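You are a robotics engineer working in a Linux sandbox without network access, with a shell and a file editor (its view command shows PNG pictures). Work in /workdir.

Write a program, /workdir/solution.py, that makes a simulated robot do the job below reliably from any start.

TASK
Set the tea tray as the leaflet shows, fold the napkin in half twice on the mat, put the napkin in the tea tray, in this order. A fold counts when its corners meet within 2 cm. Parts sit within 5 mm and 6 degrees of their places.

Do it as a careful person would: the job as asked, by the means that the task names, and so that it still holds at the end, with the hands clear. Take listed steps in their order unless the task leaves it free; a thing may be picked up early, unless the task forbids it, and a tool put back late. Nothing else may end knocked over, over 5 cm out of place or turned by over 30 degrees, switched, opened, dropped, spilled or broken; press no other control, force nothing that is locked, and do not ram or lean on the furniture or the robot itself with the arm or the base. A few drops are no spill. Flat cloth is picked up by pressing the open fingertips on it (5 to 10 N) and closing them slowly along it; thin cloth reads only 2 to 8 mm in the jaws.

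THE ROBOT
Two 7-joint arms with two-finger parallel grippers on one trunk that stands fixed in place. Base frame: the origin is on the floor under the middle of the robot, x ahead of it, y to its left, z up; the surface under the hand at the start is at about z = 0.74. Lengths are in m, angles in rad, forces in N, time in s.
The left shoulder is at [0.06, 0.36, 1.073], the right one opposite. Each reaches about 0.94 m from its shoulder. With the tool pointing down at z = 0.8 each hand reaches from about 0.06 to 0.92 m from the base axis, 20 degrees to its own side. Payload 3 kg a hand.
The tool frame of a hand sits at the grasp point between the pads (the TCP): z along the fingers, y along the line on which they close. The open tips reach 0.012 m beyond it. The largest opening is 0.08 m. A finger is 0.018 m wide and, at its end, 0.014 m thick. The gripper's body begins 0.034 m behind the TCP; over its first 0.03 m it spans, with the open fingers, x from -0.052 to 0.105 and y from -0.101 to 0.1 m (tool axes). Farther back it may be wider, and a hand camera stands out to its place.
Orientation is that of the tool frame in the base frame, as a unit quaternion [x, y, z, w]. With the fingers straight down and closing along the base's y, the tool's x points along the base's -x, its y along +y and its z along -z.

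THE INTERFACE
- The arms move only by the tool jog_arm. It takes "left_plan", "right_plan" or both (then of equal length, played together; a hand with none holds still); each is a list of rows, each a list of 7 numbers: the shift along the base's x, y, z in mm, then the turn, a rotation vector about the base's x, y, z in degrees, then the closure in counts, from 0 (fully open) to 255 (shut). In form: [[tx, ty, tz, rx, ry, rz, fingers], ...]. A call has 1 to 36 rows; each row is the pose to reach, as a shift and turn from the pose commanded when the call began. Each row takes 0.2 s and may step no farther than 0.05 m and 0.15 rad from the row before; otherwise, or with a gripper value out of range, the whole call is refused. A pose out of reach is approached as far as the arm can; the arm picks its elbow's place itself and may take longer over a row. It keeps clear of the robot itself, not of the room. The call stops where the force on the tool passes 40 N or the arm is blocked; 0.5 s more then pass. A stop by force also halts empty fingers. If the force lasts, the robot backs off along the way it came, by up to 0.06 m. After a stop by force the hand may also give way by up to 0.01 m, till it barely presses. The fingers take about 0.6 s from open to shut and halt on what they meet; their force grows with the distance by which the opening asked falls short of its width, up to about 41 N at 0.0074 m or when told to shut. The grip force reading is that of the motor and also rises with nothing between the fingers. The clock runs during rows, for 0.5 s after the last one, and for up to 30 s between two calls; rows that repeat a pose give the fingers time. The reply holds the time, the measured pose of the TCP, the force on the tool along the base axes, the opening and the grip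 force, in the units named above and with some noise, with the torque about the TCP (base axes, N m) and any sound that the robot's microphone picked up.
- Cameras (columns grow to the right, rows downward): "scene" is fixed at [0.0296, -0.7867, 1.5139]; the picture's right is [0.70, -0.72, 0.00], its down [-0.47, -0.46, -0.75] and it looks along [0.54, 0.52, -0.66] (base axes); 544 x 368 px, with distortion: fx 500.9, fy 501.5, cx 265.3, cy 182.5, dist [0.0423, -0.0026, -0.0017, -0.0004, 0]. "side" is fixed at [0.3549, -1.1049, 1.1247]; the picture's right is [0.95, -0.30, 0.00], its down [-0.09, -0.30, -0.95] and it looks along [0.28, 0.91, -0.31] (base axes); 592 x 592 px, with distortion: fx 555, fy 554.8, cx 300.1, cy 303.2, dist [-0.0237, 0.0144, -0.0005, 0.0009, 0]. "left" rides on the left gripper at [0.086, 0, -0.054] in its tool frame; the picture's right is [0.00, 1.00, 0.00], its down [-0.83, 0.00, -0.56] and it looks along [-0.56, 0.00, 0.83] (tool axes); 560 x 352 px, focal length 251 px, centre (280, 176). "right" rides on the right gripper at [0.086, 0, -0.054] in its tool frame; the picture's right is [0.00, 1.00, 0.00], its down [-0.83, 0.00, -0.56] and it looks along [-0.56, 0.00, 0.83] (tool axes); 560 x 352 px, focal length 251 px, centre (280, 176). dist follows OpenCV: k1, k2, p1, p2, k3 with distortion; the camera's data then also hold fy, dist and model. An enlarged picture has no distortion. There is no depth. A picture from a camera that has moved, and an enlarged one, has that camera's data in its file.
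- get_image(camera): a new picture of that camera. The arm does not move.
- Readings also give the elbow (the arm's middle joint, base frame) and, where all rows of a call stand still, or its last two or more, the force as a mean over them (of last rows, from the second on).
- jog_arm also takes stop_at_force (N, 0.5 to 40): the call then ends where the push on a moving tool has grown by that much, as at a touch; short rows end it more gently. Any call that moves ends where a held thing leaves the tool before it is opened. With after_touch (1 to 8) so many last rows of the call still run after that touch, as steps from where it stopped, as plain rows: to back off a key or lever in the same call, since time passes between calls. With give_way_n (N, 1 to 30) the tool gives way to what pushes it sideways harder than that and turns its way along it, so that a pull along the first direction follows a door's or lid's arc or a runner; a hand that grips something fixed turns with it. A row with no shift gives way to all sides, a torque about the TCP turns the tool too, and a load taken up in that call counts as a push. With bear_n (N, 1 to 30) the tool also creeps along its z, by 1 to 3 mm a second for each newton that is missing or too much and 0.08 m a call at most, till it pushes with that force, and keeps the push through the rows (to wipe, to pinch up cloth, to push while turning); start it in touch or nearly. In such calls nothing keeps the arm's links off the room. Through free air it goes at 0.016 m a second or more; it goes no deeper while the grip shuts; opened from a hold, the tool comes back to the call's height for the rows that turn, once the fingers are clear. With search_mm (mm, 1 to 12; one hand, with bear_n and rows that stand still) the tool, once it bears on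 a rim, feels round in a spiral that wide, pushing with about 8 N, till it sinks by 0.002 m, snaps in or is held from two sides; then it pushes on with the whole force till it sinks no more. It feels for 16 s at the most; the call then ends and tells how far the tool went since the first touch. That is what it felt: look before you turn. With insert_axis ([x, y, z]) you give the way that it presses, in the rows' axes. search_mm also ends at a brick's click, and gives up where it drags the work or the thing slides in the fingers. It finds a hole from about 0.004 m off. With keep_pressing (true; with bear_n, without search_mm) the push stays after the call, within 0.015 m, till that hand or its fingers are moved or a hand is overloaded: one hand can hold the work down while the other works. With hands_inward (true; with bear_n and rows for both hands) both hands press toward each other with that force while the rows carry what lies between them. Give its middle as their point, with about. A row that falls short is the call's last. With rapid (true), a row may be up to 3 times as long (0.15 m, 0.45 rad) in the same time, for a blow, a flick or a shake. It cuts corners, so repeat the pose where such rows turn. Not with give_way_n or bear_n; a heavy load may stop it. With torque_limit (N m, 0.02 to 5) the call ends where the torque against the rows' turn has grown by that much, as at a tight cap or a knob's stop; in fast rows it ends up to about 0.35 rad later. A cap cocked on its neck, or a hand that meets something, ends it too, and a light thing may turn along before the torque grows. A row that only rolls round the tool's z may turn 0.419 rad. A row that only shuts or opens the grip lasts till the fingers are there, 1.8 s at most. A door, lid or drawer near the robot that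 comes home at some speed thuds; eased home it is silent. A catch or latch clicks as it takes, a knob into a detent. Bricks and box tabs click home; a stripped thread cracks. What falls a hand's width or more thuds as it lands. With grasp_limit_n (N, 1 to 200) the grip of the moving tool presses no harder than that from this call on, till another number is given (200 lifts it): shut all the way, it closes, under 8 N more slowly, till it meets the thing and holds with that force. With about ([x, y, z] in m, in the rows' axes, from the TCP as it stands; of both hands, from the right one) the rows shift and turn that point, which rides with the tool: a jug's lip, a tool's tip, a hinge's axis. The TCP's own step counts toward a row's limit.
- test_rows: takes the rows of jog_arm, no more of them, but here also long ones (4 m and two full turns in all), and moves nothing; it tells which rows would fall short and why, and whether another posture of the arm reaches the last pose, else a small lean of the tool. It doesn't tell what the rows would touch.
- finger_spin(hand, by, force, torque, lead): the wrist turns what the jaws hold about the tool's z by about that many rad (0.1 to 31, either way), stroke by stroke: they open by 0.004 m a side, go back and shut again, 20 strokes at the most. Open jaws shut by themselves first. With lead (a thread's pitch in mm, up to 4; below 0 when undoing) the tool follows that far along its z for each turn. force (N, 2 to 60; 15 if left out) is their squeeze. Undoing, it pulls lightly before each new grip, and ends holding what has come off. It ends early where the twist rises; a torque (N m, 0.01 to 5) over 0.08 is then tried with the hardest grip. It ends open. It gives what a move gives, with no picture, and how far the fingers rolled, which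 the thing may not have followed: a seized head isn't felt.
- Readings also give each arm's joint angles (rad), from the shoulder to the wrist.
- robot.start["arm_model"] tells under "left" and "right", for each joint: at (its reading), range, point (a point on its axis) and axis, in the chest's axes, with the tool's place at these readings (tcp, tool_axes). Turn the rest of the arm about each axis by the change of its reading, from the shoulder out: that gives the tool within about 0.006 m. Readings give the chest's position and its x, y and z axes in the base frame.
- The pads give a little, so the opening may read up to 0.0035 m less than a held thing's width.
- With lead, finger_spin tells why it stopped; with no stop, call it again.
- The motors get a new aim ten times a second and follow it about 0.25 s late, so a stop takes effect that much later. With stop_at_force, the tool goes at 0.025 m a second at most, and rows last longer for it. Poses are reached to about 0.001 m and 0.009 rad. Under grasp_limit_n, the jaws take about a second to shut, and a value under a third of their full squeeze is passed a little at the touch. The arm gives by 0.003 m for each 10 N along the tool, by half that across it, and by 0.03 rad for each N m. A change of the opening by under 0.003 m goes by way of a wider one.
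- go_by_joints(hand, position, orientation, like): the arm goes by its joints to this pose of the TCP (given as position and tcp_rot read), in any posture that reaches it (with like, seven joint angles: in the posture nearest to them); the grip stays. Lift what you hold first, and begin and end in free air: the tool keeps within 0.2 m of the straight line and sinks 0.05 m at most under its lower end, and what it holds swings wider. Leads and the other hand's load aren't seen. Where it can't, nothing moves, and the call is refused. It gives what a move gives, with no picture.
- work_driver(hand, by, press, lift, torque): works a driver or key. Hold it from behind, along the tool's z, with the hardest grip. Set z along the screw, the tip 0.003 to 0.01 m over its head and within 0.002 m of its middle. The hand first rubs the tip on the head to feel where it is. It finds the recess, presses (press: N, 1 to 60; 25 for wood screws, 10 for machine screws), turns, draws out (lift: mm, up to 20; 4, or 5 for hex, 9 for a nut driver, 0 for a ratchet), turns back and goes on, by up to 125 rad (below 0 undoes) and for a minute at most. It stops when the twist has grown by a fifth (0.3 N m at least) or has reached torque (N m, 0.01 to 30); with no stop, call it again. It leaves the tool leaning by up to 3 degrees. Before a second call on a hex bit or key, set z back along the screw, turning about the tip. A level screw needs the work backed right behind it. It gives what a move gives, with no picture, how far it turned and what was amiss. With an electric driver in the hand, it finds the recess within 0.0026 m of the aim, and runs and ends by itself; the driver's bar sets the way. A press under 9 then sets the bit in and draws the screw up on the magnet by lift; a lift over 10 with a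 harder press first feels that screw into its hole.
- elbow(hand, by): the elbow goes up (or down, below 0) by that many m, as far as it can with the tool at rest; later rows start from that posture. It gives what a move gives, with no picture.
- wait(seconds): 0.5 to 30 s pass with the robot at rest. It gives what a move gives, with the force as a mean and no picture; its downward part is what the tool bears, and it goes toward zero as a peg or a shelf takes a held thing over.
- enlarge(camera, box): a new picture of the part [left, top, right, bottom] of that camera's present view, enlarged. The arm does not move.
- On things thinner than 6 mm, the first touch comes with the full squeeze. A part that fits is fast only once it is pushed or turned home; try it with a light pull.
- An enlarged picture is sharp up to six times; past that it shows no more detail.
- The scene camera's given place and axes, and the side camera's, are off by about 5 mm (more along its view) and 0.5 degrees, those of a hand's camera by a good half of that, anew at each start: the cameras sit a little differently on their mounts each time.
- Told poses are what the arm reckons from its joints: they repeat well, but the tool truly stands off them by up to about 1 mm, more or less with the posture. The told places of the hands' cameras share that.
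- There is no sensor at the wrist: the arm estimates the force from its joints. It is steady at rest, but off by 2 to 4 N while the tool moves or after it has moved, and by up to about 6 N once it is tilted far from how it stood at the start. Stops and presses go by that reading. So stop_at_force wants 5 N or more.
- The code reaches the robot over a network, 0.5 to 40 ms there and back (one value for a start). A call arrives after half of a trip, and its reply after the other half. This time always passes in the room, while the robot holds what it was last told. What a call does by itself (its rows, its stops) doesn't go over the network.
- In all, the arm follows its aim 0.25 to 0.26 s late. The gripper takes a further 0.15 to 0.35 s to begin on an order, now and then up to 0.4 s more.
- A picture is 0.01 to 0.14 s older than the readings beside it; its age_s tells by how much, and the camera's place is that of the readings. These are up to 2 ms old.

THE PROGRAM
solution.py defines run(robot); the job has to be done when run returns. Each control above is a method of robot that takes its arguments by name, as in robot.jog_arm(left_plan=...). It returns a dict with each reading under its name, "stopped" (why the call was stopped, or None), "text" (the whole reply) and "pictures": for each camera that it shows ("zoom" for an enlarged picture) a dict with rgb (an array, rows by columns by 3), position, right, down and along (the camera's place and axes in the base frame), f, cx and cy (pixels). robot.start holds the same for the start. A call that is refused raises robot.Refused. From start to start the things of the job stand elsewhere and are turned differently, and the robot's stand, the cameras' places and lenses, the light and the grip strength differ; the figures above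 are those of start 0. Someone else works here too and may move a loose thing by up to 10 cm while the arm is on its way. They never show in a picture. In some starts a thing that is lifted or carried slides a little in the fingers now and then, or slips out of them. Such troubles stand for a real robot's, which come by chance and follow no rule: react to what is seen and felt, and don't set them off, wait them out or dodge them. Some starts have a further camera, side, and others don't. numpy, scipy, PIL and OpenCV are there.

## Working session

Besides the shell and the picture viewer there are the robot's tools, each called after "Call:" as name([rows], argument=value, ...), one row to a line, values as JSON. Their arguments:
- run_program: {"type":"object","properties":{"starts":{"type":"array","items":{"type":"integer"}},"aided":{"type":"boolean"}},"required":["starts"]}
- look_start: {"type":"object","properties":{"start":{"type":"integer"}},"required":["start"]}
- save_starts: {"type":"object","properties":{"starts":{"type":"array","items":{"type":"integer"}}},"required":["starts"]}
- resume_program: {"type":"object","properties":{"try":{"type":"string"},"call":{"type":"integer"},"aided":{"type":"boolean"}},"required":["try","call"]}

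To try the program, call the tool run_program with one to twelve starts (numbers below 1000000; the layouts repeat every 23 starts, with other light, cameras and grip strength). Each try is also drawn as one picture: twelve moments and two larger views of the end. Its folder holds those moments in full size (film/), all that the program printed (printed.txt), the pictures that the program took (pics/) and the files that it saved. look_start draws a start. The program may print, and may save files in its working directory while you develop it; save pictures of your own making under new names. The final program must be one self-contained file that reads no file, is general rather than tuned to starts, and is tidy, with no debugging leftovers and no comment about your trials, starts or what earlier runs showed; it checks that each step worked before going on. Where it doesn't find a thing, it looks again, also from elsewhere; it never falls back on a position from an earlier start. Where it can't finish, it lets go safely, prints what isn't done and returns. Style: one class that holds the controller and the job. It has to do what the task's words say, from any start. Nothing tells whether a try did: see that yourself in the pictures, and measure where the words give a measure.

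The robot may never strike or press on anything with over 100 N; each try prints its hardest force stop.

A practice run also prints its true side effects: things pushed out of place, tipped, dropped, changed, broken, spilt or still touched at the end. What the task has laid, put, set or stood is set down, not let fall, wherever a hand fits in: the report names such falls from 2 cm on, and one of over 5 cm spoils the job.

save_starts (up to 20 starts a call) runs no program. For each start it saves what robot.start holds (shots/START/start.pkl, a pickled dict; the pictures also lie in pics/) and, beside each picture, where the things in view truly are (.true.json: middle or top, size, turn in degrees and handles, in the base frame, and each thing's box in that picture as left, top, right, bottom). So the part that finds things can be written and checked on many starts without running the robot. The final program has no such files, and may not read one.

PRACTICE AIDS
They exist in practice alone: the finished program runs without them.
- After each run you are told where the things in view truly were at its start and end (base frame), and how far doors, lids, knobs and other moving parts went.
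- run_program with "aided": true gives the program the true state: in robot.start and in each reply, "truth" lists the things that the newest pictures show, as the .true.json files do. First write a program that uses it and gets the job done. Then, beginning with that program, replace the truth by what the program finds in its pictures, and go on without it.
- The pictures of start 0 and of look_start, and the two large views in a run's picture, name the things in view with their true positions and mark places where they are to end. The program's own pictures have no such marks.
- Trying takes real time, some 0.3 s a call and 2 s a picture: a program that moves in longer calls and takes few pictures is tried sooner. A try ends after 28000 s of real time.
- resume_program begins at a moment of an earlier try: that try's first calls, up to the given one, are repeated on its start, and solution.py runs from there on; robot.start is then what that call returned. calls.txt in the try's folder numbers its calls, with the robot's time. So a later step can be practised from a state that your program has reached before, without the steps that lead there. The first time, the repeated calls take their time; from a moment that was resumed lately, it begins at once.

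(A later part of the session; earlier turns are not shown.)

```bash
cd /workdir; cat src/5_tins.py; cat src/8_run.py
```

```text
    # ---------------------------------------------------------------- setting the tray

    def set_tray(self):
        for _ in range(3):
            for name in PARTS:
                self.seat(name)
            if self.tray_is_set():
                return
        raise RuntimeError("the parts do not stay in their pockets")

    def seated(self, name):
        return name in self.parts and length(self.parts[name][:2] - self.pocket(name)) < 0.0055

    def tray_is_set(self):
        """Looks at the tray, from more sides if need be; a part that doesn't show in its pocket counts as lost."""
        unseen = set(PARTS)
        for shift in ((0.05, 0), (0.1, 0.09), (0.1, -0.09)):
            picture = self.look_at_tray(shift)
            sightings = {name: self.find_part(picture, name, self.pocket(name), 0.006) for name in unseen}
            unseen = {name for name, found in sightings.items() if not found or length(found[1][:2] - self.pocket(name)) > 0.0055}
            if not unseen:
                return True
        self.parts = {name: foot for name, foot in self.parts.items() if name not in unseen}
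        return False

    def seat(self, name):
        """Brings one part into its pocket, by way of a free spot if the hand at the tray can't reach it."""
        for attempt in range(24):
            if name not in self.parts:
                self.search(attempt)
            elif self.seated(name):
                return
            else:
                hand, target = self.tray_hand, at_height(self.pocket(name), TRAY_FLOOR_Z)
                room, hold, grip = self.plan_carry(hand, name, target)
                far = length(self.parts[name][:2] - SHOULDER[hand][:2]) > 0.74
                if room < 0.003 or (far and abs(hold[1]) > 15) or self.parts[name][1] * SIDE[hand] < -0.26:
                    target = self.relay_spot(name)
                    options = [(*self.plan_carry(side, name, target), side) for side in HANDS
                               if self.parts[name][1] * SIDE[side] > -0.26]
                    room, hold, grip, hand = max(options, key=lambda option: option[0])
                if room < -0.008:
                    del self.parts[name]
                elif self.pick(hand, name, grip):
                    self.put(hand, name, hold, target)
        raise RuntimeError(f"the {name} is not in its pocket")

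    def search(self, attempt=0):
        """Looks over the whole table again for the tray and the loose parts, from another side at each attempt."""
        pictures, yaw = [], (0, -35, 35)[attempt % 3]
        for ahead, lean in ((0.46, -14), (0.6, 0)):
            self.travel({hand: pose((ahead, 0.29 * SIDE[hand]), 1.17, yaw * SIDE[hand], (lean, 0)) for hand in HANDS})
            pictures += [self.picture(hand) for hand in HANDS]
        self.find_loose_things(pictures)

    def look_at_tray(self, shift=(0.0, 0.0)):
        """Finds the tray anew, looking at a point that is shifted from its middle; returns the picture."""
        for attempt in range(3):
            target = self.tray[:2] + shift @ axes(self.tray[2])
            picture = self.view([self.tray_hand], target, self.outline(self.tray, TRAY_HALF, 4)[0], 0.44, enlarged=False)
            score, place = self.fit_tray(picture, self.tray, 0.006, 2)
            if score > 0.5:
                self.place_tray(place)
            if score > 0.5 or self.find_tray([picture]):
                return picture
            self.search(attempt)
        raise RuntimeError("the tray was not found")

    def grips(self, hand, name, foot, depths, tilts, spare):
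        """Grips on the part standing at `foot`, by depth, tilt and yaw, and the room that each leaves."""
        radius, height, _ = PARTS[name]
        depth, tilt, yaw = np.meshgrid(depths, tilts, np.arange(-210, 211, 7.5), indexing="ij")
        poses = pose(foot, foot[2] + height - depth, yaw, tilt[..., None] * unit(yaw), min(80, 2000 * radius + spare))
        room = np.minimum(self.slack({hand: poses}, [name]), self.slack({hand: shifted(poses, z=0.06)}, [name]))
        palm = 0.031 - depth * np.cos(np.radians(tilt)) - radius * abs(np.sin(np.radians(tilt)))
        return poses, np.where(palm > 0.002, np.minimum(room, 0.02), -1)

    def plan_carry(self, hand, name, target):
        """The hold (depth, tilt) that suits both where the part stands and the target, its room, and the grip."""
        depths, tilts = vec(0.012, 0.016, 0.02), np.arange(-40, 41, 5.0)
        poses, here = self.grips(hand, name, self.parts[name], depths, tilts, 20)
        _, there = self.grips(hand, name, target, depths, tilts, 12)
        yaws = poses[0, 0, :, 3]
        room = np.minimum(here[..., None], there[..., None, :])
        worth = (room + 0.15 * (here[..., None] + there[..., None, :]) + 0.5 * depths[:, None, None, None]
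                 - 0.0002 * abs(tilts + 2)[:, None, None]
                 - 1.5e-5 * (abs(yaws[:, None] - yaws) + abs(yaws[:, None] - self.aim[hand][3])))
        best = np.unravel_index(np.argmax(worth), worth.shape)
        return room[best], (depths[best[0]], tilts[best[1]]), poses[best[:3]]

    def relay_spot(self, name):
        """A free and level spot that both hands reach."""
        radius, height, _ = PARTS[name]
        spots = self.plane(self.table.mean(0), (self.table[1] - self.table[0]) / 2 - 0.06, 0.02, TABLE_Z).reshape(-1, 3)
        spots = spots[abs(spots[:, 1]) < 0.23]
        mat_edge = (abs((spots[:, :2] - self.mat[:2]) @ axes(self.mat[2]).T) - self.mat_half).max(1)
        free = self.room(spots + UP * 0.02, [name]) - radius - 0.025
        if len(self.napkin):
            free = np.minimum(free, length(spots[:, None, :2] - self.napkin).min(1) - radius - 0.025)
        keep = (abs(mat_edge) > radius + 0.006) & (free > -0.015) & (length(spots - self.parts[name]) > 0.04)
        spots, free = spots[keep], free[keep]
        if not len(spots):
            raise RuntimeError("there is no free spot on the table")
        yaws = np.arange(-180, 181, 30)
        poses = pose(spots[:, None], TABLE_Z + height - 0.016, yaws)
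        reach = [self.slack({hand: poses}, [name]).max(1) for hand in HANDS]
        far = np.max([length(spots[:, :2] - SHOULDER[hand][:2]) for hand in HANDS], 0)
        worth = np.minimum(free, 0.025) + np.minimum(np.min(reach, 0), 0.02) - 0.03 * abs(far - 0.62)
        spot = spots[np.argmax(worth)]
        return at_height(spot, self.ground(spot[:2]))

    def sight(self, hand, grip, above, z, angle):
        """A pose above the grip from which the camera sees the place under it, at height z, at that angle to the tool."""
        high, tilt = shifted(grip, z=above), grip[4:6] @ unit(grip[3])
        eye = self.turn(high).apply(CAMERA_PLACE)
        ahead = -eye[:2] @ unit(grip[3]) - (high[2] + eye[2] - z) * np.tan(np.radians(angle + tilt))
        shares = np.linspace(0, 1, 9)
        options = shifted(high, shares[:, None] * ahead * unit(grip[3]))
        return self.within_reach(hand, options[np.argmax(np.minimum(self.slack({hand: options}), 0.008) + 0.01 * shares)])

    def pick(self, hand, name, grip):
        """Looks at the part from above it, takes it and lifts it; tells whether the hand has it."""
        (radius, height, _), expected = PARTS[name], self.parts[name]
        goals = {hand: self.sight(hand, grip, 0.1, expected[2] + height, 16)}
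        if length(self.aim[OTHER[hand]][:2] - grip[:2]) < 0.3:
            goals[OTHER[hand]] = self.rest(OTHER[hand])
        if not self.travel(goals, low=0.86):
            return False
        found = self.find_part(self.picture(hand), name, expected)
        if not found:
            del self.parts[name]
            return False
        self.parts[name], moved = found[1], found[1] - expected
        if length(moved) > 0.008:
            return False
        grip = shifted(grip, moved, moved[2])
        if self.move({hand: [shifted(grip, z=0.075), shifted(grip, z=0.04)]}, 0.12) or self.move({hand: [grip]}, 0.05):
            self.rise([hand])
            return False
        self.set_fingers({hand: 0}, grasp_limit_n=17)
        if abs(self.width(hand) - 2 * radius) > 0.007:
            self.set_fingers({hand: 80})
            self.rise([hand])
            return False
        self.load[hand] = name
        self.move({hand: [shifted(self.aim[hand], z=0.025)]}, 0.05)
        return self.still_holds(hand)

    def still_holds(self, hand):
        """Tells whether the hand still has its part; if not, the part counts as lost."""
        name = self.load[hand]
        if abs(self.width(hand) - 2 * PARTS[name][0]) < 0.007:
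            return True
        self.load[hand] = None
        self.parts.pop(name, None)
        self.rise([hand], 0.05)
        self.set_fingers({hand: 80})
        return False

    def hold_over(self, hand, name, hold, target):
        """The pose in which the held part stands on the target."""
        poses, room = self.grips(hand, name, target, *hold, 12)
        return shifted(poses.reshape(-1, 7)[np.argmax(room - 1.5e-5 * abs(poses[..., 3] - self.aim[hand][3]))], opening=0)

    def carry(self, hand, goal, hold):
        """Takes the held part to the goal over the other parts; tells whether it got there."""
        goals = {hand: goal}
        if length(self.aim[OTHER[hand]][:2] - goal[:2]) < 0.35:
            goals[OTHER[hand]] = self.rest(OTHER[hand])
        arrived = self.travel(goals, 0.18, 0.83 + PARTS[self.load[hand]][1] - hold[0])
        return self.still_holds(hand) and arrived

    def put(self, hand, name, hold, target):
        """Sets the held part down at the target, which is its pocket or a free spot; failing that, wherever it can stand."""
        spots = [target, self.parts[name]]
        if target[2] == TRAY_FLOOR_Z:
            if self.insert(hand, name, hold):
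                return self.release(hand, name, at_height(self.pocket(name), TRAY_FLOOR_Z))
            if self.load[hand]:
                spots[0] = self.relay_spot(name)
        for spot in spots:
            if not self.load[hand]:
                break
            down = self.hold_over(hand, name, hold, spot)
            if self.carry(hand, shifted(down, z=0.09), hold):
                if not self.move({hand: [shifted(down, z=0.025)]}, 0.09):
                    self.touch(hand, down[2] - 0.006)
                if self.still_holds(hand):
                    self.release(hand, name, spot)
        if self.load[hand]:
            raise RuntimeError(f"there is no clear way for the {name}")
        if target[2] == TRAY_FLOOR_Z:
            self.parts.pop(name, None)

    def insert(self, hand, name, hold):
        """Lowers the held part into its pocket, feeling round for it if it lands on the rim; tells whether it is in."""
        for _ in range(3):
            down = self.hold_over(hand, name, hold, at_height(self.pocket(name), TRAY_FLOOR_Z))
            if not self.carry(hand, self.sight(hand, down, 0.13, POCKET_RIM_Z, 12), hold):
                return False
            score, place = self.fit_tray(self.picture(hand), self.tray, 0.006, 2)
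            if score < 0.5:
                self.look_at_tray()
                continue
            self.place_tray(place)
            down = self.hold_over(hand, name, hold, at_height(self.pocket(name), TRAY_FLOOR_Z))
            if not self.carry(hand, shifted(down, z=0.085), hold):
                return False
            if not self.move({hand: [shifted(down, z=0.03)]}, 0.06):
                self.touch(hand, down[2] - 0.004)
                met = self.aim[hand][2]
                if 0.007 < met - down[2] < 0.028:
                    self.play({hand: np.array([self.aim[hand]] * 4)}, bear_n=7, search_mm=4, insert_axis=[0, 0, -1])
                if self.aim[hand][2] < max(down[2] + 0.007, met - 0.01):
                    return self.still_holds(hand)
            self.rise([hand])
            self.still_holds(hand)
            break
        return False

    def release(self, hand, name, foot):
        """Lets go of the part, rises and sees that it stayed; one that clings to a finger is held down while they open."""
        radius, height, _ = PARTS[name]
        self.set_fingers({hand: 2000 * radius + 12})
        down = self.aim[hand]
        self.load[hand], self.parts[name] = None, foot
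        for _ in range(5):
            self.rise([hand], 0.075)
            picture = self.picture(hand)
            if self.find_part(picture, name, foot, 0.008):
                return
            between = self.plane(self.aim[hand], (0.008, 0.008), 0.004, self.aim[hand][2] - 0.015) - at_height(radius * unit(down[3]), 0)
            if not np.nanmean(self.sample(dict(picture, clear=picture["clear"] | True), self.part_pixels(picture, name)[0], between)) > 0.8:
                break
            self.move({hand: [shifted(down, z=0.02)]}, 0.05)
            self.touch(hand, down[2] - 0.024, 16)
            self.set_fingers({hand: 2000 * radius + 26})
        if foot[2] != TRAY_FLOOR_Z:
            del self.parts[name]
    # ---------------------------------------------------------------- spreading the napkin out

    def halve(self):
        """Works the napkin open till it lies flat, and makes the first fold; returns that fold or None."""
        strokes, stretched, last, tried = 0, [], None, 0
        for _ in range(70):
            cloth = self.look_at_napkin()
            share, tucked = cloth["area"] / NAPKIN ** 2, tried < 20 and self.tucked(cloth, 0.84 - 0.004 * tried)
            edges = self.middles(cloth) if not tucked and share > max(0.97 - 0.015 * tried, 0.9) else []
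            if edges:
                plan, fold = self.fold_first(cloth, edges)
                if fold:
                    return fold
                if plan or self.recentre(cloth):
                    continue
            if share > 0.7 and strokes < (8 if share > 0.93 else 4 if last == "square" or share > 0.88 else 2):
                strokes, tried = strokes + 1, tried + 1
                if self.smooth(cloth, stretched) or self.recentre(cloth):
                    continue
            if last == "sheet" and self.part_layers(cloth):
                last = None
                continue
            strokes, stretched, last = 0, [], self.open_out(cloth)
        return None

    def open_out(self, cloth):
        """Makes the most promising lay that is in reach; returns its name."""
        return next((name for name, choices in self.ways_to_open(cloth) if self.lay(name, cloth, choices)), None)

    def tucked(self, cloth, clear):
        """Tells whether a tip doesn't look like a corner of the plaid or, ending a short side, not clearly so."""
        quad = self.quad(cloth)
        tips = np.array([corner["tip"] for corner in quad])
        sides = np.minimum(*(length(tips - np.roll(tips, step, 0)) for step in (1, -1)))
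        return any(corner["score"] < (clear if side < NAPKIN - 0.007 else 0.66) for corner, side in zip(quad, sides))

    def smooth(self, cloth, stretched):
        """Pulls the worse diagonal long from both ends.

        One that is long or in `stretched` already is dragged by its better end, which rolls out a corner that is tucked under.
        """
        quad = self.quad(cloth)
        good, bad = min((sorted(quad[first::2], key=lambda tip: -tip["score"]) for first in (0, 1)),
                        key=lambda ends: length(ends[0]["at"] - ends[1]["at"]) + 0.05 * ends[1]["score"])
        way, short = normed(good["at"] - bad["at"]), max(0.467 - length(good["at"] - bad["at"]), 0)
        a, b = (tip["at"] + 0.022 * tip["inward"] for tip in (good, bad))
        if short > 0.005 and all(abs(way @ done) < 0.7 for done in stretched):
            stretched.append(way)
            pull = (short / 2 + 0.008) * way
            options = [[(a, a + (1 + share) * pull), (b, b - (1 - share) * pull)] for share in (0, -1, 1)]
        else:
            stretched.clear()
            pull = np.clip(2 * short + 0.025, 0.065, 0.1)
            options = [[(a, a + share * pull * unit(heading(way) + turn))] for share in (1, 0.6) for turn in (0, 35, -35)]
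            options.append([(b, b - pull * way)])
        return any(map(self.stroke, options))

    def recentre(self, cloth):
        """Drags a napkin that lies open to the place where the hands work on it best."""
        site = self.sites("sheet")[0][0]
        starts = np.array([tip["at"] + 0.03 * tip["inward"] for tip in self.quad(cloth)])
        arms = starts - starts.mean(0)
        ends = self.footprint("sheet", site).mean(0) + arms @ axes(wrap(site[2] + 45 - heading(arms[0] - arms[2]), 0, 90))
        lines = sorted(zip(starts, ends), key=lambda line: (line[0] - line[1]) @ (line[0] - starts.mean(0)))
        return length(ends - starts).max() > 0.025 and (self.stroke(lines[:2]) or self.stroke(lines[:1]))

    def triangle(self, cloth):
        """The two ends of the outline's longest span and the point farthest from it, each with the way into the cloth."""
        inside = cloth["inside"]
        hull = cv2.convexHull(inside.astype(np.float32))[:, 0].astype(float)
        spans = length(hull[:, None] - hull)
        ends = hull[list(np.unravel_index(spans.argmax(), spans.shape))]
        heights = abs((hull - ends[0]) @ unit(heading(ends[1] - ends[0]) + 90))
        tips = [dict(at=tip, inward=normed(inside[length(inside - tip) < 0.05].mean(0) - tip)) for tip in (*ends, hull[heights.argmax()])]
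        return tips, spans.max() > 0.39, heights.max() > 0.17

    def part_layers(self, cloth):
        """Where the napkin is doubled along a diagonal, draws the upper tip off the lower one."""
        (_, _, apex), long, high = self.triangle(cloth)
        start = apex["at"] + 0.055 * apex["inward"]
        return long and high and cloth["area"] < 0.6 * NAPKIN ** 2 and self.stroke([(start, start - 0.08 * apex["inward"])])

    def ways_to_open(self, cloth):
        """The lays that may open the napkin further, the most promising first, each with its choices of grips."""
        def grip(tip):
            inward = normed(tip["edges"].sum(0)) if "edges" in tip else tip["inward"]
            return vec(*(tip["at"] + 0.036 * inward), heading(inward))

        corners = [dict(corner, cost=4 * (0.9 - corner["score"])) for corner in cloth["corners"] if corner["score"] > 0.68]
        pairs = []
        for mixed, plain in itertools.permutations(corners, 2):
            differ = mixed["begins"] != plain["begins"]
            if np.ptp(mixed["begins"]) > 0 and differ.sum() == 1 and length(mixed["at"] - plain["at"]) < NAPKIN + 0.02:
                pairs.append((mixed["cost"] + plain["cost"], (mixed, plain) if differ[1] else (plain, mixed)))
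        tips, long, high = self.triangle(cloth)
        if long:
            ends = np.array([tip["at"] for tip in tips[:2]])
            sides = [corner for corner in corners if 0.12 < min(length(corner["at"] - ends)) and max(length(corner["at"] - ends)) < NAPKIN + 0.02]
            for side, end in itertools.product(sides or [dict(tips[2], cost=0.6)] * int(high), tips[:2]):
                bulk_on_right = (end["at"] - side["at"]) @ unit(grip(side)[2] + 90) > 0
                pairs.append((side["cost"] + 0.4, (side, end) if bulk_on_right else (end, side)))
        if cloth["area"] > 0.55 * NAPKIN ** 2:
            quad, pairs, choices = self.quad(cloth), [], []
            for index in range(4):
                before, a, b, after = (quad[index - back] for back in (3, 2, 1, 0))
                cost = 4 * (0.9 - max(a["score"], b["score"])) + 1.5 * (0.9 - min(a["score"], b["score"])) + 12 * abs(0.32 - length(a["at"] - b["at"]))
                along = normed(b["at"] - a["at"])
                sides = normed(after["at"] - b["at"]), normed(before["at"] - a["at"])
                pairs.append((cost, (b, a)))
                choices.append((cost, np.array([[*(tip["at"] + 0.024 * (side - sign * along)), heading(side) + 90 * sign]
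                                                for tip, side, sign in zip((b, a), sides, (1, -1))])))
            if cloth["area"] > 0.66 * NAPKIN ** 2:
                yield "square", choices
        yield "sheet", [(cost, np.array([grip(tip) for tip in pair])) for cost, pair in sorted(pairs, key=lambda pair: pair[0])[:4]]
        if long:
            yield "triangle", [(0, np.array([grip(tip) for tip in pair])) for pair in (tips[:2], tips[1::-1])]
        yield "rope", [(tip.get("cost", 1.5), grip(tip)[None]) for tip in corners + tips]
        inner = cloth["inside"][np.argsort(length(cloth["inside"] - vec(0.55, self.mat[1])))[len(cloth["inside"]) // 20]]
        yield "rope", [(0, vec(*inner, yaw)[None]) for yaw in (0, 60, 120)]

    # ---------------------------------------------------------------- folding the napkin

    def fold_first(self, cloth, edges):
        """Lifts the flat napkin by the middles of two opposite edges and lays it down doubled; returns plan and fold.

        The grips are a little off the middle, so that the lower layer shows and the next pinch can take both.
        """
        options = [option for a, b, begins in edges for option in ((a, b, self.next_corner(begins, 2)), (b, a, begins))]
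        choices = [(cost, np.array([placed(left, (0.0085, inset, 90)), placed(right, (-0.0085, inset, 90))]))
                   for cost, inset in ((0, 0.022), (1.5, 0.044)) for left, right, _ in options]
        plan = self.lay("first", cloth, choices)
        if not plan or not plan["done"]:
            return plan, None
        begins = next(option[2] for option, (_, grips) in zip(2 * options, choices) if grips is plan["grips"])
        return plan, dict(facing=plan["site"][2], begins=begins, long=NAPKIN)

    def trim(self, fold):
        """Pulls the top layer of the doubled napkin till its corners fit and the lower edge shows; tells if it made a stroke."""
        frame, shown, aside = axes(fold["facing"]), -fold["gaps"][:, 0], fold["gaps"][1, 1]
        worse = 0 if shown[0] > shown[2] else 2
        if abs(aside) > 0.007:
            index = 0 if aside > 0 else 2
            inside, pull = 0.024, (min(0.004 - shown[index], 0), aside)
        elif shown[worse] > 0.012:
            index, inside, pull = worse, 0.024, (0.006 - shown[worse], 0)
        elif fold["widths"].max() > 0.01:
            index, inside, pull = 2 * fold["widths"].argmax(), 0.1, (fold["widths"].max() + 0.003, 0)
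        elif shown[1] > 0.013:
            index, inside, pull = 1, 0.024, (0.009 - shown[1], 0)
        elif shown[1] < 0.0055:
            index, inside, pull = 1, 0.1, (0.012 - shown[1], 0)
        else:
            return False
        start = fold["tops"][index] + vec(inside, 0.024 * (index - 1)) @ frame
        return self.stroke([(start, start + vec(*pull) @ frame)])

    def quarter(self, fold):
        """Lifts the doubled napkin by the middles of its fold and of its open edge and lays it down; tells whether it did."""
        for attempt in range(10):
            if not self.read_fold(self.look_at_napkin(), fold) or abs(fold["widths"]).max() > 0.045:
                return False
            if attempt < 6 and self.trim(fold):
                continue
            if abs(fold["widths"] + 0.003).max() > 0.018:
                return False
            cloth, facing = fold["cloth"], fold["facing"]
            begins, frame = self.next_corner(fold["begins"], -1), axes(facing)
            _, far = self.fit_plaid(cloth, vec(*(fold["tops"][1] + NAPKIN / 2 * frame[0]), facing - 90), begins,
                                    (-0.033, 0.033), (-0.06, -0.024), 0.009)
            near = fold["tops"][1] + vec(0.02, fold["gaps"][1, 1] / 2) @ frame
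            grips = np.array([[*(self.border(cloth, far[:2] - 0.04 * frame[0], facing) - 0.013 * frame[0]), facing + 180],
                              [*(self.border(cloth, near, facing + 180) + 0.009 * frame[0]), facing]])
            plan = self.lay("second", cloth, [(0, grips + vec(*(0.007 * frame[1]), 0))])
            if not plan:
                return False
            if plan["done"]:
                fold.update(facing=plan["site"][2], begins=begins, long=NAPKIN / 2)
                return True
        return False

    def corner_spread(self, fold):
        """How far apart the four corners lie: from the layers that show, and from how much longer or wider the top one is."""
        frame, top, ((_, left), _, (shown, right)) = axes(fold["facing"]), fold["tops"][2], fold["gaps"]
        wider = 2 * (self.border(fold["cloth"], top + vec(0.03, 0.125) @ frame, fold["facing"] + 90) - top) @ frame[1] - NAPKIN
        return np.hypot(max(fold["widths"][1], 0) - min(shown, 0), max(left, 0.7 * (wider - 0.005), 0) - min(right, 0))

    def even(self, fold):
        """Works on the twice folded napkin till its four corners meet; tells whether they do.

        A drag by the closed corner lines the layers up behind it, and a stroke draws the top one over those that show.
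        """
        for attempt in range(6):
            if not self.read_fold(self.look_at_napkin(toward=fold["facing"] + 225), fold):
                return False
            apart, middle = self.corner_spread(fold), self.napkin.mean(0)
            if apart < (0.015 if attempt < 2 else 0.019) and fold["scores"][1] > 0.7:
                return True
            if attempt == 5 or apart > 0.07:
                break
            (_, left), _, (shown, right) = fold["gaps"]
            frame, pull = axes(fold["facing"]), vec(min(shown + 0.003, 0), left + right + 0.003)
            start = fold["tops"][2] + vec(0.024, 0.024 if pull[1] < 0 else 0.07) @ frame
            may_stroke = length(pull) > 0.008 and attempt % 2 == (self.ground(middle) == MAT_Z)
            if not (may_stroke and self.stroke([(start, start + pull @ frame)])):
                turns = fold["facing"] + np.arange(-75, 166, 30)
                ends = np.r_[at_height(middle + 0.19 * unit(turns), turns), at_height(self.mat[:2] + 0.08 * unit(turns), turns)]
                self.drag(fold, ends, self.mat, self.mat_half)
        return False

    def drag(self, fold, ends, area, half):
        """Draws the folded napkin by its closed corner to one of the ends, within that area, and notes how it then faces."""
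        hand, inside, way = self.tray_hand, fold["cloth"]["inside"], fold["facing"] + 45
        depths = (inside @ unit(way)).max() - inside @ unit(way)
        grip = vec(*(inside[depths < 0.012].mean(0) - (DRAG_DEPTH - 0.008) * unit(way)), way)
        plan = self.carry_out("drag", fold["cloth"], self.plan_drag(grip, ends, area, half))
        if plan:
            place = plan["site"] if plan["done"] else vec(*self.aim[hand][:2], way + self.aim[hand][3] - plan["ways"][hand][0][3])
            self.napkin, fold["facing"] = placed(place, DRAG_OUTLINE)[:, :2], place[2] - 45

    def stow(self, fold):
        """Draws the folded napkin over the rim into the tray; tells whether it lies well there."""
        turns = np.outer((-1, 1), (35, 50, 65, 90, 115, 130, 145)).ravel()
        for _ in range(6):
            self.look_at_tray()
            middle = placed(self.tray, (*COMPARTMENT, 0))
            self.drag(fold, placed(middle, at_height(0.088 * unit(turns), turns)), middle, COMPARTMENT_HALF)
            if not self.even(fold):
                break
            if (abs((self.napkin - middle[:2]) @ axes(middle[2]).T) < COMPARTMENT_HALF + 0.012).all():
                return True
        return False

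    def reopen(self, fold):
        """Draws the top layer's open corners off the others and lifts the napkin by them."""
        if not self.read_fold(self.look_at_napkin(), fold):
            return
        ends, pull = ([0, 2], (-0.08, 0)) if fold["long"] == NAPKIN else ([2], (-0.07, 0.06))
        frame = axes(fold["facing"])
        starts = [fold["tops"][end] + vec(0.024, 0.024 * (end - 1)) @ frame for end in ends]
        lines = [(start, start + pull @ frame) for start in starts]
        if self.stroke(lines) or sum(self.stroke([line]) for line in lines):
            cloth, peeled = self.look_at_napkin(), fold["tops"][ends] + pull @ frame
            self.open_out(dict(cloth, corners=[corner for corner in cloth["corners"] if length(corner["at"] - peeled).min() < 0.05]))

    def place_napkin(self):
        """Folds the napkin twice and lays it in the tray; a fold that doesn't hold is opened and made anew."""
        for _ in range(6):
            fold = self.halve()
            if not fold:
                break
            if self.quarter(fold) and self.even(fold) and self.stow(fold):
                return
            self.reopen(fold)
        raise RuntimeError("its corners do not meet")

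    # ---------------------------------------------------------------- the job

    def clear_hands(self):
        """Sets down whatever the hands still hold, opens them and takes them out of the way."""
        for hand in HANDS:
            if self.width(hand) > 0.001 and self.aim[hand][6] == 0:
                self.touch(hand, PINCH_Z)
                self.set_fingers({hand: 1000 * self.width(hand) + 14})
                self.load[hand] = None
        self.rise([hand for hand in HANDS if self.aim[hand][2] < 0.9] or HANDS[:1], 0.08)
        if self.wall is not None:
            self.travel({hand: self.rest(hand) for hand in HANDS})

    def run(self):
        steps = [("find the things", self.survey), ("set the tray", self.set_tray),
                 ("fold the napkin twice and lay it in the tray", self.place_napkin), ("check the tray", self.set_tray)]
        try:
            while steps:
                steps[0][1]()
                del steps[0]
        except Exception as trouble:
            print(f"Not done: {', '.join(name for name, _ in steps)} ({trouble}).")
        self.clear_hands()


def run(robot):
    TeaTrayJob(robot).run()
```

```bash
cd /workdir; cat src/6_cloth_see.py src/7_cloth.py
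```

```text
    # ---------------------------------------------------------------- seeing the napkin

    def flatten(self, picture, centre, half):
        """The picture laid on the mat: where it shows the napkin, and how red that is there."""
        points = self.plane(centre, (half, half), CELL, CLOTH_Z)
        shows = self.sample(picture, self.napkin_pixels(picture), points)
        red = self.sample(picture, np.clip(picture["colour"][..., 0] + 0.1, 0, 0.9), points)
        return dict(points=points[..., :2], layers=np.dstack([shows, red]))

    def look_at_napkin(self, toward=None):
        """A view of the whole napkin, with its outline and corners; from over its middle, or its end `toward` that heading."""
        for attempt in range(6):
            if not len(self.napkin):
                self.search(attempt)
                continue
            middle = (self.napkin.min(0) + self.napkin.max(0)) / 2
            ring = unit(np.arange(0, 360, 15))
            cover = self.napkin[np.argmax(self.napkin @ ring.T, 0)] + (0.05 + 0.02 * attempt) * ring
            target = middle if toward is None else self.napkin[np.argmax(self.napkin @ unit(toward))]
            cloth = self.flatten(self.view(HANDS, target, cover, 0.48 + 0.025 * attempt), middle, 0.4)
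            shows = cloth["layers"][..., 0]
            pieces = self.blobs((shows > 0.5) & (self.room(at_height(cloth["points"], 0.78), ["tray"]) > 0.004), 1500)
            self.napkin = cloth["points"][pieces[0]][::40] if pieces else np.zeros((0, 2))
            if not pieces:
                self.shed()
                continue
            if attempt >= 2 or not (self.morph(pieces[0], cv2.MORPH_DILATE, 3) & np.isnan(shows)).any():
                return self.describe(cloth, ndimage.binary_fill_holes(pieces[0]))
        raise RuntimeError("the napkin was not found")

    def describe(self, cloth, mask):
        shows = cloth["layers"][..., 0]
        shows[...] = np.where(np.isnan(shows), np.nan, mask)
        cloth.update(inside=cloth["points"][mask], area=mask.sum() * CELL ** 2, tips=self.tips(cloth))
        corners = [self.fit_corner(cloth, *tip) for tip in cloth["tips"]]
        cloth["corners"] = []
        for corner in sorted(corners, key=lambda corner: -corner["score"]):
            if corner["score"] > 0.55 and all(length(corner["at"] - other["at"]) > 0.02 for other in cloth["corners"]):
                cloth["corners"].append(corner)
        return cloth

    @staticmethod
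    def quad(cloth):
        """The four points of the outline that span the most, anticlockwise: place, way into the cloth and score as a corner."""
        inside = cloth["inside"]
        hull = cv2.convexHull(inside.astype(np.float32))[:, 0].astype(float)
        cross = np.outer(hull[:, 0], hull[:, 1]) - np.outer(hull[:, 1], hull[:, 0])
        triangles = cross[:, :, None] + cross[None] + cross.T[:, None]
        i, j = np.unravel_index(np.argmax(triangles.max(2) - triangles.min(2)), cross.shape)
        result = []
        for tip in hull[[i, triangles[i, j].argmin(), j, triangles[i, j].argmax()]]:
            near = [corner for corner in cloth["corners"] if length(corner["at"] - tip) < 0.14 * (corner["score"] - 0.45)]
            if near:
                blunt = max(length(inside - near[0]["at"]).min() - 0.003, 0)
                result.append(dict(near[0], tip=tip, inward=normed(near[0]["edges"].sum(0)), score=near[0]["score"] - 10 * blunt))
            else:
                result.append(dict(at=tip, tip=tip, inward=normed(inside[length(inside - tip) < 0.04].mean(0) - tip), score=0.4))
        return result

    def tips(self, cloth):
        """The points at which the outline juts out, each with the direction that leads into the cloth."""
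        shows, radius = cloth["layers"][..., 0], int(0.024 / CELL)
        mask = shows > 0.5
        disc = cv2.getStructuringElement(cv2.MORPH_ELLIPSE, (2 * radius + 1,) * 2) / (np.pi * radius ** 2)
        share = cv2.filter2D(np.nan_to_num(shows), -1, disc)
        rim = mask & ~self.morph(mask, cv2.MORPH_ERODE, 1) & (share < 0.4)
        inside, tips = cloth["points"][mask], []
        for point in cloth["points"][rim][np.argsort(share[rim])]:
            if all(length(point - tip) > 0.025 for tip, _ in tips):
                tips.append((point, normed(inside[length(inside - point) < 0.04].mean(0) - point)))
        return tips[:12]

    @staticmethod
    def read(cloth, points):
        """The view's layers at points of the mat, given as rows by columns."""
        cells = ((points - cloth["points"][0, 0]) / CELL).astype(np.float32)
        return cv2.remap(cloth["layers"], cells[..., 1], cells[..., 0], cv2.INTER_LINEAR, borderValue=(np.nan,) * 4)

    @staticmethod
    def plaid(material):
        """How red the napkin is at these places, measured from its white corner."""
        white = np.clip(0.5 + (PLAID / 6 - abs(wrap(material - PLAID / 6, 0, PLAID))) / 0.003, 0, 1)
        return (1 - 0.7 * white[..., 0]) * (1 - 0.7 * white[..., 1])

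    def fit_patch(self, cloth, place, offsets, red, inside, stages):
        """Moves a patch, given as offsets from a place (x, y, angle), to where it fits best: (score, place)."""
        known = np.isfinite(inside)
        plain = inside > 0.5
        red = normed(red[plain] - red[plain].mean())
        for reach, swing in stages:
            places = place + np.stack(grid(*[np.linspace(-r, r, 7) for r in (*np.broadcast_to(reach, 2), swing)]), -1)
            places[:, :2] = place[:2] + (places[:, :2] - place[:2]) @ axes(place[2])
            points = places[:, None, :2] + offsets[:, :1] * unit(places[:, 2])[:, None] + offsets[:, 1:] * unit(places[:, 2] + 90)[:, None]
            shows, seen = np.moveaxis(self.read(cloth, points), -1, 0)
            seen = np.nan_to_num(seen[:, plain], nan=0.45)
            wrong = np.nan_to_num(abs(shows - inside), nan=0.3)
            scores = normed(seen - seen.mean(1, keepdims=True)) @ red - wrong[:, plain].mean(1)
            if (known & ~plain).any():
                scores -= 0.8 * wrong[:, known & ~plain].mean(1)
            place = places[np.argmax(scores)]
        return scores.max(), place

    def fit_corner(self, cloth, tip, inward):
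        """The napkin's corner that fits a tip best: its place, its two edges and where in the plaid they begin."""
        steps = np.r_[-0.009, -0.006, -0.003, np.arange(0.002, 0.047, 0.003)]
        offsets = np.stack(grid(steps, steps), -1)
        inside = (offsets > 0).all(1).astype(float)
        fits = []
        for begins in itertools.product((0, PLAID / 3), repeat=2):
            fits.append((*self.fit_patch(cloth, vec(*tip, heading(inward) - 45), offsets, self.plaid(offsets + begins), inside,
                                         ((0.006, 21), (0.002, 6))), begins))
        score, place, begins = max(fits, key=lambda fit: fit[0])
        return dict(score=score, at=place[:2], edges=axes(place[2]), begins=vec(*begins))

    def fit_plaid(self, cloth, place, begins, along, across, reach):
        """Moves a place (x, y, angle) that stands for a corner of the plaid till the checks in a box beside it fit."""
        offsets = np.stack(grid(np.arange(*along, 0.003), np.arange(*across, 0.003)), -1)
        return self.fit_patch(cloth, place, offsets, self.plaid(offsets + begins), np.ones(len(offsets)),
                              ((reach, 9), (0.003, 3), (0.001, 1)))

    @staticmethod
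    def next_corner(begins, steps=1):
        """Where in the plaid the edges begin at the corner that comes so many steps later, anticlockwise."""
        for _ in range(steps % 4):
            begins = vec(begins[1], PLAID / 3 - begins[0])
        return begins

    def border(self, cloth, start, way):
        """The point at which a strip that leads that way from the start leaves the cloth."""
        along, aside = np.arange(0, 0.07, 0.0005), np.linspace(-0.012, 0.012, 9)
        strip = start + aside[:, None, None] * unit(way + 90) + along[:, None] * unit(way)
        return start + 0.0005 * np.median(np.nansum(self.read(cloth, strip)[..., 0], 1)) * unit(way)

    def middles(self, cloth):
        """The middles of opposite edges that lie flat, found by counting the checks from a clear corner.

        Each entry holds both middles (x, y, the edge's direction) and where in the plaid the first edge begins.
        """
        found = []
        for corner, back in itertools.product([tip for tip in self.quad(cloth) if tip["score"] > 0.8], (0, 1)):
            begins, places = self.next_corner(corner["begins"], -back), [vec(*corner["at"], heading(corner["edges"][0]) - 90 * back)]
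            for along, across in [(checks * (1 - 2 * back), 0) for checks in (1.0, 2.0, 2.0)] + [(0, 2.0)] * 5:
                score, place = self.fit_plaid(cloth, placed(places[-1], (along * PLAID, across * PLAID, 0)), begins, (-0.03, 0.03),
                                              (-0.042, -0.006) if across else (0.006, 0.042), 0.006)
                if score < 0.6:
                    break
                places.append(place)
            else:
                pair = places[3], places[-1] + vec(0, 0, 180)
                misses = [length(self.border(cloth, placed(place, (0, 0.03, 0))[:2], place[2] - 90) - place[:2]) for place in pair]
                central = length((pair[0] + pair[1])[:2] / 2 - cloth["inside"].mean(0)) < 0.028
                if central and max(misses) < 0.0045 and all(length(place[:2] - other[0][:2]) > 0.05 for place in pair for other in found):
                    found.append((*pair, begins))
        return found

    def read_fold(self, cloth, fold):
        """Measures a folded napkin, given roughly which way its fold faces and how its top layer's plaid begins.

        Tells whether it has that shape. If so the fold gains, for the left end, the middle and the right end
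        of the open edge: the top layer's places there, and the gaps (along, aside) to the layer under it.
        """
        tips = np.array([tip["at"] for tip in self.quad(cloth)])
        tips = np.roll(tips, -np.argmax(tips @ unit(fold["facing"] + 45)), 0)
        sides = np.roll(tips, -1, 0) - tips
        if (abs(length(sides) - np.tile([NAPKIN / 2, fold["long"]], 2)) > 0.045).any():
            return False
        facing = heading(sides[3] - sides[1] + (sides[2] - sides[0]) @ axes(90)) - 90
        frame, tops, gaps, scores, widths = axes(facing), [], [], [], []
        for index, side in ((1, 1), (2, -1)):
            inner = tips[index] + vec(0.03, -0.03 * side) @ frame
            outer = self.border(cloth, inner, facing + 180) + self.border(cloth, inner, facing + 90 * side) - inner
            fits = [self.fit_plaid(cloth, vec(*(outer + vec(along, -across * side) @ frame), facing + 90 * (index - 2)),
                                   self.next_corner(fold["begins"], index - 2), (0.004, 0.046), (0.004, 0.046), 0.012)
                    for along, across in ((0.01, 0.008), (0.03, 0.008), (0.01, 0.028))]
            score, top = max(fits, key=lambda fit: fit[0] + 0.15 * (fit is fits[0]))
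            own = top[2] - 90 * (index - 2)
            inner = top[:2] + vec(0.022, -0.022 * side) @ axes(own)
            gaps.append([(length(self.border(cloth, inner, own + turn) - inner) - 0.023) * sign for turn, sign in ((180, -1), (90 * side, side))])
            widths.append(2 * (self.border(cloth, top[:2] + vec(0.125, -0.045 * side) @ frame, facing) - top[:2]) @ frame[0] - NAPKIN)
            tops.append(top[:2])
            scores.append(score)
        _, middle = self.fit_plaid(cloth, vec(*np.mean(tops, 0), facing - 90), self.next_corner(fold["begins"], -1),
                                   (-0.033, 0.033), (0.004, 0.04), 0.011)
        inner = middle[:2] + 0.022 * frame[0]
        aside = gaps[0][1] + gaps[1][1]
        gaps.insert(1, [0.023 - length(self.border(cloth, inner, facing + 180) - inner), aside])
        tops.insert(1, middle[:2])
        fold.update(facing=facing, tops=np.array(tops), gaps=np.array(gaps), widths=vec(*widths), scores=vec(*scores), cloth=cloth)
        return True


    # ---------------------------------------------------------------- planning a lay

    def assignments(self, name):
        """The ways to give the holds of a lay to the hands."""
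        return [(self.tray_hand,)] if name == "drag" else list(itertools.permutations(HANDS, len(LAYS[name]["holds"])))

    @staticmethod
    def handy(hand, xy, yaw):
        """The yaw, taken round to where the wrist has its range at that place."""
        return wrap(yaw, heading(xy - SHOULDER[hand][:2]) - 45 * SIDE[hand])

    @staticmethod
    def crowding(room, wanted=0.015):
        return 20 * np.maximum(wanted - room, 0) + 200 * np.maximum(min(wanted, 0) - room, 0)

    def pinches(self, name, hold, hand, grips, wanted=0.015):
        """The poses, by flip and tilt, in which the hand can take the grips (x, y, yaw), and what each costs.

        Near its shoulder the arm is too stiff to bear gently on the mat.
        """
        lay, xy = LAYS[name], grips[..., None, None, :2]
        tilts, flips = vec(*lay["tilts"][hold]), vec(*lay["flips"])[:, None]
        yaw = self.handy(hand, xy, grips[..., None, None, 2] + flips)
        poses = pose(xy, PINCH_Z, yaw, tilts[:, None] * unit(yaw), lay["opening"])
        stiff = 12 * np.maximum(0.44 - length(xy - SHOULDER[hand][:2]), 0)
        return poses, self.crowding(self.slack({hand: poses}), wanted) + stiff + 0.0002 * ((tilts - tilts[0]) ** 2 + flips)

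    def footprint(self, name, sites):
        """Points of the napkin as it lies after the lay at these sites."""
        back, front, half = LAYS[name]["covers"]
        x, y = grid(np.linspace(back, front, 5), np.linspace(-half, half, 5))
        return placed(sites[..., None, :], np.c_[x, y, 0 * x])[..., :2]

    def sites(self, name):
        """The best frames (x, y, yaw) for a lay, with their costs: on the mat, clear of things, good for the next grips."""
        lay = LAYS[name]
        to_end = (-np.mean(lay["covers"][:2]), 0, 0)
        if name not in self.best_sites:
            x, y, yaw = grid(np.linspace(-0.12, 0.08, 11), np.linspace(-0.15, 0.15, 11), np.arange(0, 360, 15))
            sites = placed(placed(self.mat, np.c_[x, y, yaw]), to_end)
            cloth = self.footprint(name, sites)
            overhang = np.maximum((abs((cloth - self.mat[:2]) @ axes(self.mat[2]).T) - self.mat_half).max(-1) + 0.015, 0)
            off_table = np.maximum(self.table[0] - cloth, cloth - self.table[1]).max(-1)
            room = np.minimum(self.room(at_height(cloth, CLOTH_Z + 0.01)), -off_table).min(-1)
            costs = ((6 if lay["exact"] else 2) * (overhang.max(-1) + 3 * overhang.mean(-1))
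                     + 0.5 * self.crowding(room, 0.04) + 0.3 * np.hypot(x, y))
            best = self.varied(sites, costs, 1500)
            sites, costs = sites[best], costs[best] + self.strain(name, sites[best])
            best = self.varied(sites, costs, 600)
            sites, costs = sites[best], costs[best]
            costs += 1.5 * np.concatenate([self.ease(lay["then"][0], placed(some[:, None], lay["then"][1:]))
                                           for some in np.array_split(sites, 12)])
            if name == "second":
                costs += 0.3 * (1 - (unit(sites[:, 2] + 45) * normed(self.tray[:2] - sites[:, :2])).sum(1))
            if name == "first":
                for own in sites[:, 2] == np.unique(sites[:, 2])[:, None]:
                    plan = self.plan_lay("second", [(0, placed(sites[own][costs[own].argmin()], lay["then"][1:]))])
                    costs[own] += 0.6 * plan["cost"] if plan else 6
            best = self.varied(sites, costs, 200)
            costs = costs[best] - self.strain(name, sites[best])
            self.best_sites[name] = sites[best], costs - costs[0]
        return self.best_sites[name]

    @staticmethod
    def varied(sites, costs, count):
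        """Picks that many cheap sites, and among them some of every yaw that is not too dear."""
        better = ((sites[:, None, 2] == sites[:, 2]) & (costs < costs[:, None])).sum(1)
        return np.argsort(costs + 15 * better / count)[:count]

    def strain(self, name, sites):
        """What the hardest end of the lay's way costs the hands at each site."""
        lay, costs = LAYS[name], {}
        ends = vec(lay["way"][0], lay["way"][-1])
        for (hold, (aside, yaw)), hand in itertools.product(enumerate(lay["holds"]), HANDS):
            places = placed(sites[:, None, None], [(x, aside, yaw) for x in ends[:, 0]])
            yaws = self.handy(hand, places[..., :2], places[..., 2] + vec(*lay["flips"])[:, None])
            costs[hold, hand] = self.leaned(hand, pose(places, ends[:, 1], yaws), lay["tilts"][hold][:1])[1].max(-1).min(-1)
        return np.min([sum(costs[pair] for pair in enumerate(hands)) for hands in self.assignments(name)], 0)

    def ease(self, name, grips):
        """What it costs to take each of these sets of grips with room to spare."""
        return np.min([self.first_poses(name, hands, grips, 0.028)[1].min((-1, -2)) for hands in self.assignments(name)], 0)

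    def leaned(self, hand, poses, tilts, ahead=None):
        """The poses, each with the lean that suits it best, and what they cost; near the mat level tips are best."""
        along = [tilt * unit(poses[..., 3]) for tilt in tilts]
        outward = normed(poses[..., :2] - SHOULDER[hand][:2])
        leans = along + [along[0] + angle * outward for angle in (12, 22, 32, 44)]
        leans = np.stack(leans + ([] if ahead is None else [along[0] + angle * ahead for angle in (-12, 12, 22)]), -2)
        options = pose(poses[..., None, :2], poses[..., None, 2], poses[..., None, 3], leans, 0)
        uneven = abs((leans * unit(options[..., 3] + 90)).sum(-1)) * (options[..., 2] < 0.78)
        costs = self.crowding(self.slack({hand: options})) + 0.0001 * length(leans - along[0][..., None, :]) ** 2 + 0.02 * uneven
        return pick_along(options, costs.argmin(-1)), costs.min(-1)

    def plan_lay(self, name, choices):
        """The best of the choices (cost, grips) for a lay: its site and each hand's poses from the pinch on; or None."""
        lay, options, (sites, site_costs) = LAYS[name], [], self.sites(name)
        for (cost, grips), hands in itertools.product(choices, self.assignments(name)):
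            starts, start_costs = self.first_poses(name, hands, grips)
            if start_costs.min() > 1.2:
                continue
            cost += (0.5 if name == "second" else 3.5) * sum(length(grips[:, :2] - miss).min() < 0.025 for miss in self.misses)
            swing = wrap(sites[:, 2] - 90 - heading(grips[-1, :2] - grips[0, :2])) if len(hands) == 2 else 0 * site_costs
            totals, ways = (cost + site_costs + 2e-5 * swing ** 2)[:, None, None] + start_costs, []
            for hold, hand in enumerate(hands):
                aside, yaw = lay["holds"][hold]
                aside = np.sign(aside) * min(abs(aside), length(grips[0, :2] - grips[-1, :2]) / 2 + lay["widen"])
                places = placed(sites[:, None], [(x, aside, yaw) for x, _ in lay["way"]])[:, None]
                twist = wrap(sites[:, 2] + yaw - grips[hold, 2] - swing)
                first = starts[hand][:, 0, 3] if hold == 0 else starts[hand][0, :, 3]
                yaws = (first + (swing + twist)[:, None])[..., None]
                if len(hands) == 1:
                    yaws = self.handy(hand, places[..., -1:, :2], yaws)
                way, costs = self.leaned(hand, pose(places, vec(*lay["way"])[:, 1], yaws), lay["tilts"][hold])
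                totals = totals + np.expand_dims(costs.max(-1), 2 - hold)
                ways.append(way)
            if len(hands) == 2:
                room = self.slack(dict(zip(hands, (ways[0][:, :, None], ways[1][:, None]))))
                totals += self.crowding(room.min(-1), 0.008)
            else:
                totals -= 0.4 * SIDE[hands[0]] * (sites[:, 1, None, None] + grips[0, 1])
            for site, *flips in np.transpose(np.unravel_index(np.argsort(totals, None)[:8], totals.shape)):
                options.append((totals[(site, *flips)], sites[site], grips,
                                {hand: [starts[hand][tuple(flips)], *ways[hold][site, flips[hold]]] for hold, hand in enumerate(hands)}))
        plans = []
        for cost, site, grips, ways in sorted(options, key=lambda option: option[0])[:16]:
            ways = self.lifted(name, ways)
            rows = self.rows({hand: way[0] for hand, way in ways.items()}, ways, 0.1, 30)
            idle = {OTHER[hand]: self.aside(OTHER[hand], own) for hand, own in rows.items() if len(rows) == 1}
            cost += self.crowding(self.slack({**rows, **idle}).min(), 0.005)
            plans.append(dict(cost=cost, site=site, grips=grips, ways=ways, idle=idle, done=False))
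        return min((plan for plan in plans if plan["cost"] < 7), key=lambda plan: plan["cost"], default=None)

    def first_poses(self, name, hands, grips, wanted=0.015):
        """The best poses for taking the grips, and their costs, by the flip of the first hand and of the second."""
        poses, costs = {}, 0
        for hold, hand in enumerate(hands):
            own, own_costs = self.pinches(name, hold, hand, grips[..., hold, :], wanted)
            others = (-3, -1) if hold == 0 else (-4, -2)
            poses[hand] = np.expand_dims(own, (others[0] - 1, others[1] - 1))
            costs = costs + np.expand_dims(own_costs, others)
        shape = (*costs.shape[:-2], -1)
        together = self.crowding(self.between(*(self.arm(hand, own) for hand, own in poses.items())), 0.004) if len(hands) == 2 else 0
        poses = {hand: np.broadcast_to(own, (*costs.shape, 7)).reshape(*shape, 7) for hand, own in poses.items()}
        costs = (costs + together).reshape(shape)
        return {hand: pick_along(own, costs.argmin(-1)) for hand, own in poses.items()}, costs.min(-1)

    def lifted(self, name, ways):
        """The ways with the poses that lead from the pinch up to where the napkin hangs, turning about the hands' middle."""
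        ends = np.array([way[:2] for way in ways.values()])
        middles, spans = ends[..., :2].mean(0), ends[0, :, :2] - ends[-1, :, :2]
        swing = wrap(heading(spans[1]) - heading(spans[0]))
        shares = vec(0, 0, 0.2, 0.4, 0.6, 0.8)
        heights = vec(0.2, 0.9, 1, 1, 1, 1) if LAYS[name]["exact"] else vec(0.1, 0.4, 0.7, 0.9, 1, 1)
        line = np.interp(shares, (0, 1), length(spans))[:, None] * unit(heading(spans[0]) + shares * swing)
        result = {}
        for hold, (hand, way) in enumerate(ways.items()):
            xy = middles[0] + shares[:, None] * (middles[1] - middles[0]) + (0.5 - hold) * line
            poses = pose(xy, way[0][2] + heights * (way[1][2] - way[0][2]), way[0][3] + shares * (way[1][3] - way[0][3]))
            result[hand] = np.array([way[0], *self.leaned(hand, poses, [way[0][4:6] @ unit(way[0][3])])[0], *way[1:]])
        return result

    def trails(self, grip, ends, area, half):
        """The curves (x, y, heading) on which the folded napkin is best drawn from the grip to one of the ends, and their costs.

        It has to swing clear of things, is not to be pushed, and is to come to lie within `half` of the frame `area`.
        """
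        end, leave, arrive, out, back = grid(range(len(ends)), (-80, -40, 0, 40, 80), (-60, -30, 0, 30, 60), (0.15, 0.35, 0.6), (0.2, 0.4, 0.6, 0.85))
        ends, span = ends[end], length(ends[end, :2] - grip[:2])
        controls = np.stack(np.broadcast_arrays(grip[:2], grip[:2] + (out * span)[:, None] * unit(grip[2] + leave),
                                                ends[:, :2] - (back * span)[:, None] * unit(ends[:, 2] + arrive), ends[:, :2]), 1)
        share, power = np.linspace(0, 1, 25)[:, None], np.arange(4)
        trails = at_height(vec(1, 3, 3, 1) * share ** power * (1 - share) ** power[::-1] @ controls, grip[2])
        for before, now in zip(trails.transpose(1, 0, 2), trails.transpose(1, 0, 2)[1:]):
            now[:, 2] = wrap(heading(now[:, :2] - before[:, :2] + DRAG_PIVOT * unit(before[:, 2])), before[:, 2])
        steps = np.diff(trails[..., :2], axis=1)
        pushed = np.maximum(0.2 * length(steps) - (steps * unit(trails[:, 1:, 2])).sum(-1), 0).sum(1)
        cloth = placed(trails[:, ::2, None], DRAG_OUTLINE)[..., :2]
        brushed = np.maximum(0.015 - self.room(at_height(cloth, 0.775), ["tray"]), 0)
        off_table = np.maximum(np.maximum(self.table[0] - cloth, cloth - self.table[1]).max(-1), 0)
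        overhang = np.maximum((abs((cloth[:, -1] - area[:2]) @ axes(area[2]).T) - half).max(-1) + vec(0, 0, 0, 0, 0.018)[[*range(5)] * 2], 0)
        far = np.maximum(length(trails[..., :2] - SHOULDER[self.tray_hand][:2]).max(1) - 0.8, 0)
        costs = (length(steps).sum(1) + 25 * pushed + 4 * (brushed + 0.5 * off_table).sum((1, 2)) + 30 * overhang.max(1) + 15 * far
                 + 0.002 * abs(np.diff(trails[..., 2])).sum(1))
        best = np.argsort(costs)[:160]
        return trails[best], costs[best]

    def plan_drag(self, grip, ends, area, half):
        """The best of the trails that the arm can follow, as the plan of a lay; or None."""
        hand, (trails, costs) = self.tray_hand, self.trails(grip, ends, area, half)
        starts, start_costs = self.first_poses("drag", [hand], grip[None] + vec(0, 0, 90))
        to_go = np.cumsum(length(np.diff(trails[:, ::-1, :2], axis=1, prepend=trails[:, -1:, :2])), 1)[:, ::-1]
        heights = np.minimum(np.interp(self.room(at_height(trails, 0.79), ["tray"]), (0.03, 0.07), (0.865, 0.815)),
                             np.interp(to_go, (0, 0.05, 0.1, 0.16), (0.778, 0.8, 0.82, 0.87)))
        wanted = starts[hand][:, 0, 3, None, None] + trails[..., 2] - grip[2]
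        middle = heading(trails[..., :2] - SHOULDER[hand][:2]) - 45 * SIDE[hand]
        yaws = np.clip(wanted, middle - 146, middle + 146)
        ways, way_costs = self.leaned(hand, pose(trails, heights, yaws)[:, :, 2::2], (0,), unit(trails[:, 2::2, 2]))
        left_at = shifted(ways[:, :, -1], LAYS["drag"]["leave"] * unit(trails[:, -1, 2]), opening=46)
        totals = (start_costs[:, :1] + costs + way_costs.max(-1) + 2 * way_costs.mean(-1)
                  + 0.0006 * abs(wanted - yaws).max(-1) ** 2 + self.crowding(self.slack({hand: left_at}), 0.002))
        plans = []
        for flip, index in np.transpose(np.unravel_index(np.argsort(totals, None)[:6], totals.shape)):
            start = starts[hand][flip, 0]
            way = {hand: np.array([start, shifted(start, z=0.03, opening=0), *ways[flip, index]])}
            rows = self.rows({hand: start}, way, 0.1, 30)
            idle = {OTHER[hand]: self.aside(OTHER[hand], rows[hand])}
            cost = totals[flip, index] + self.crowding(self.slack({**rows, **idle}).min(), 0.0)
            plans.append(dict(cost=cost, site=trails[index, -1], grips=grip[None] + vec(0, 0, 90), ways=way, idle=idle, done=False))
        return min((plan for plan in plans if plan["cost"] < 14), key=lambda plan: plan["cost"], default=None)
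```

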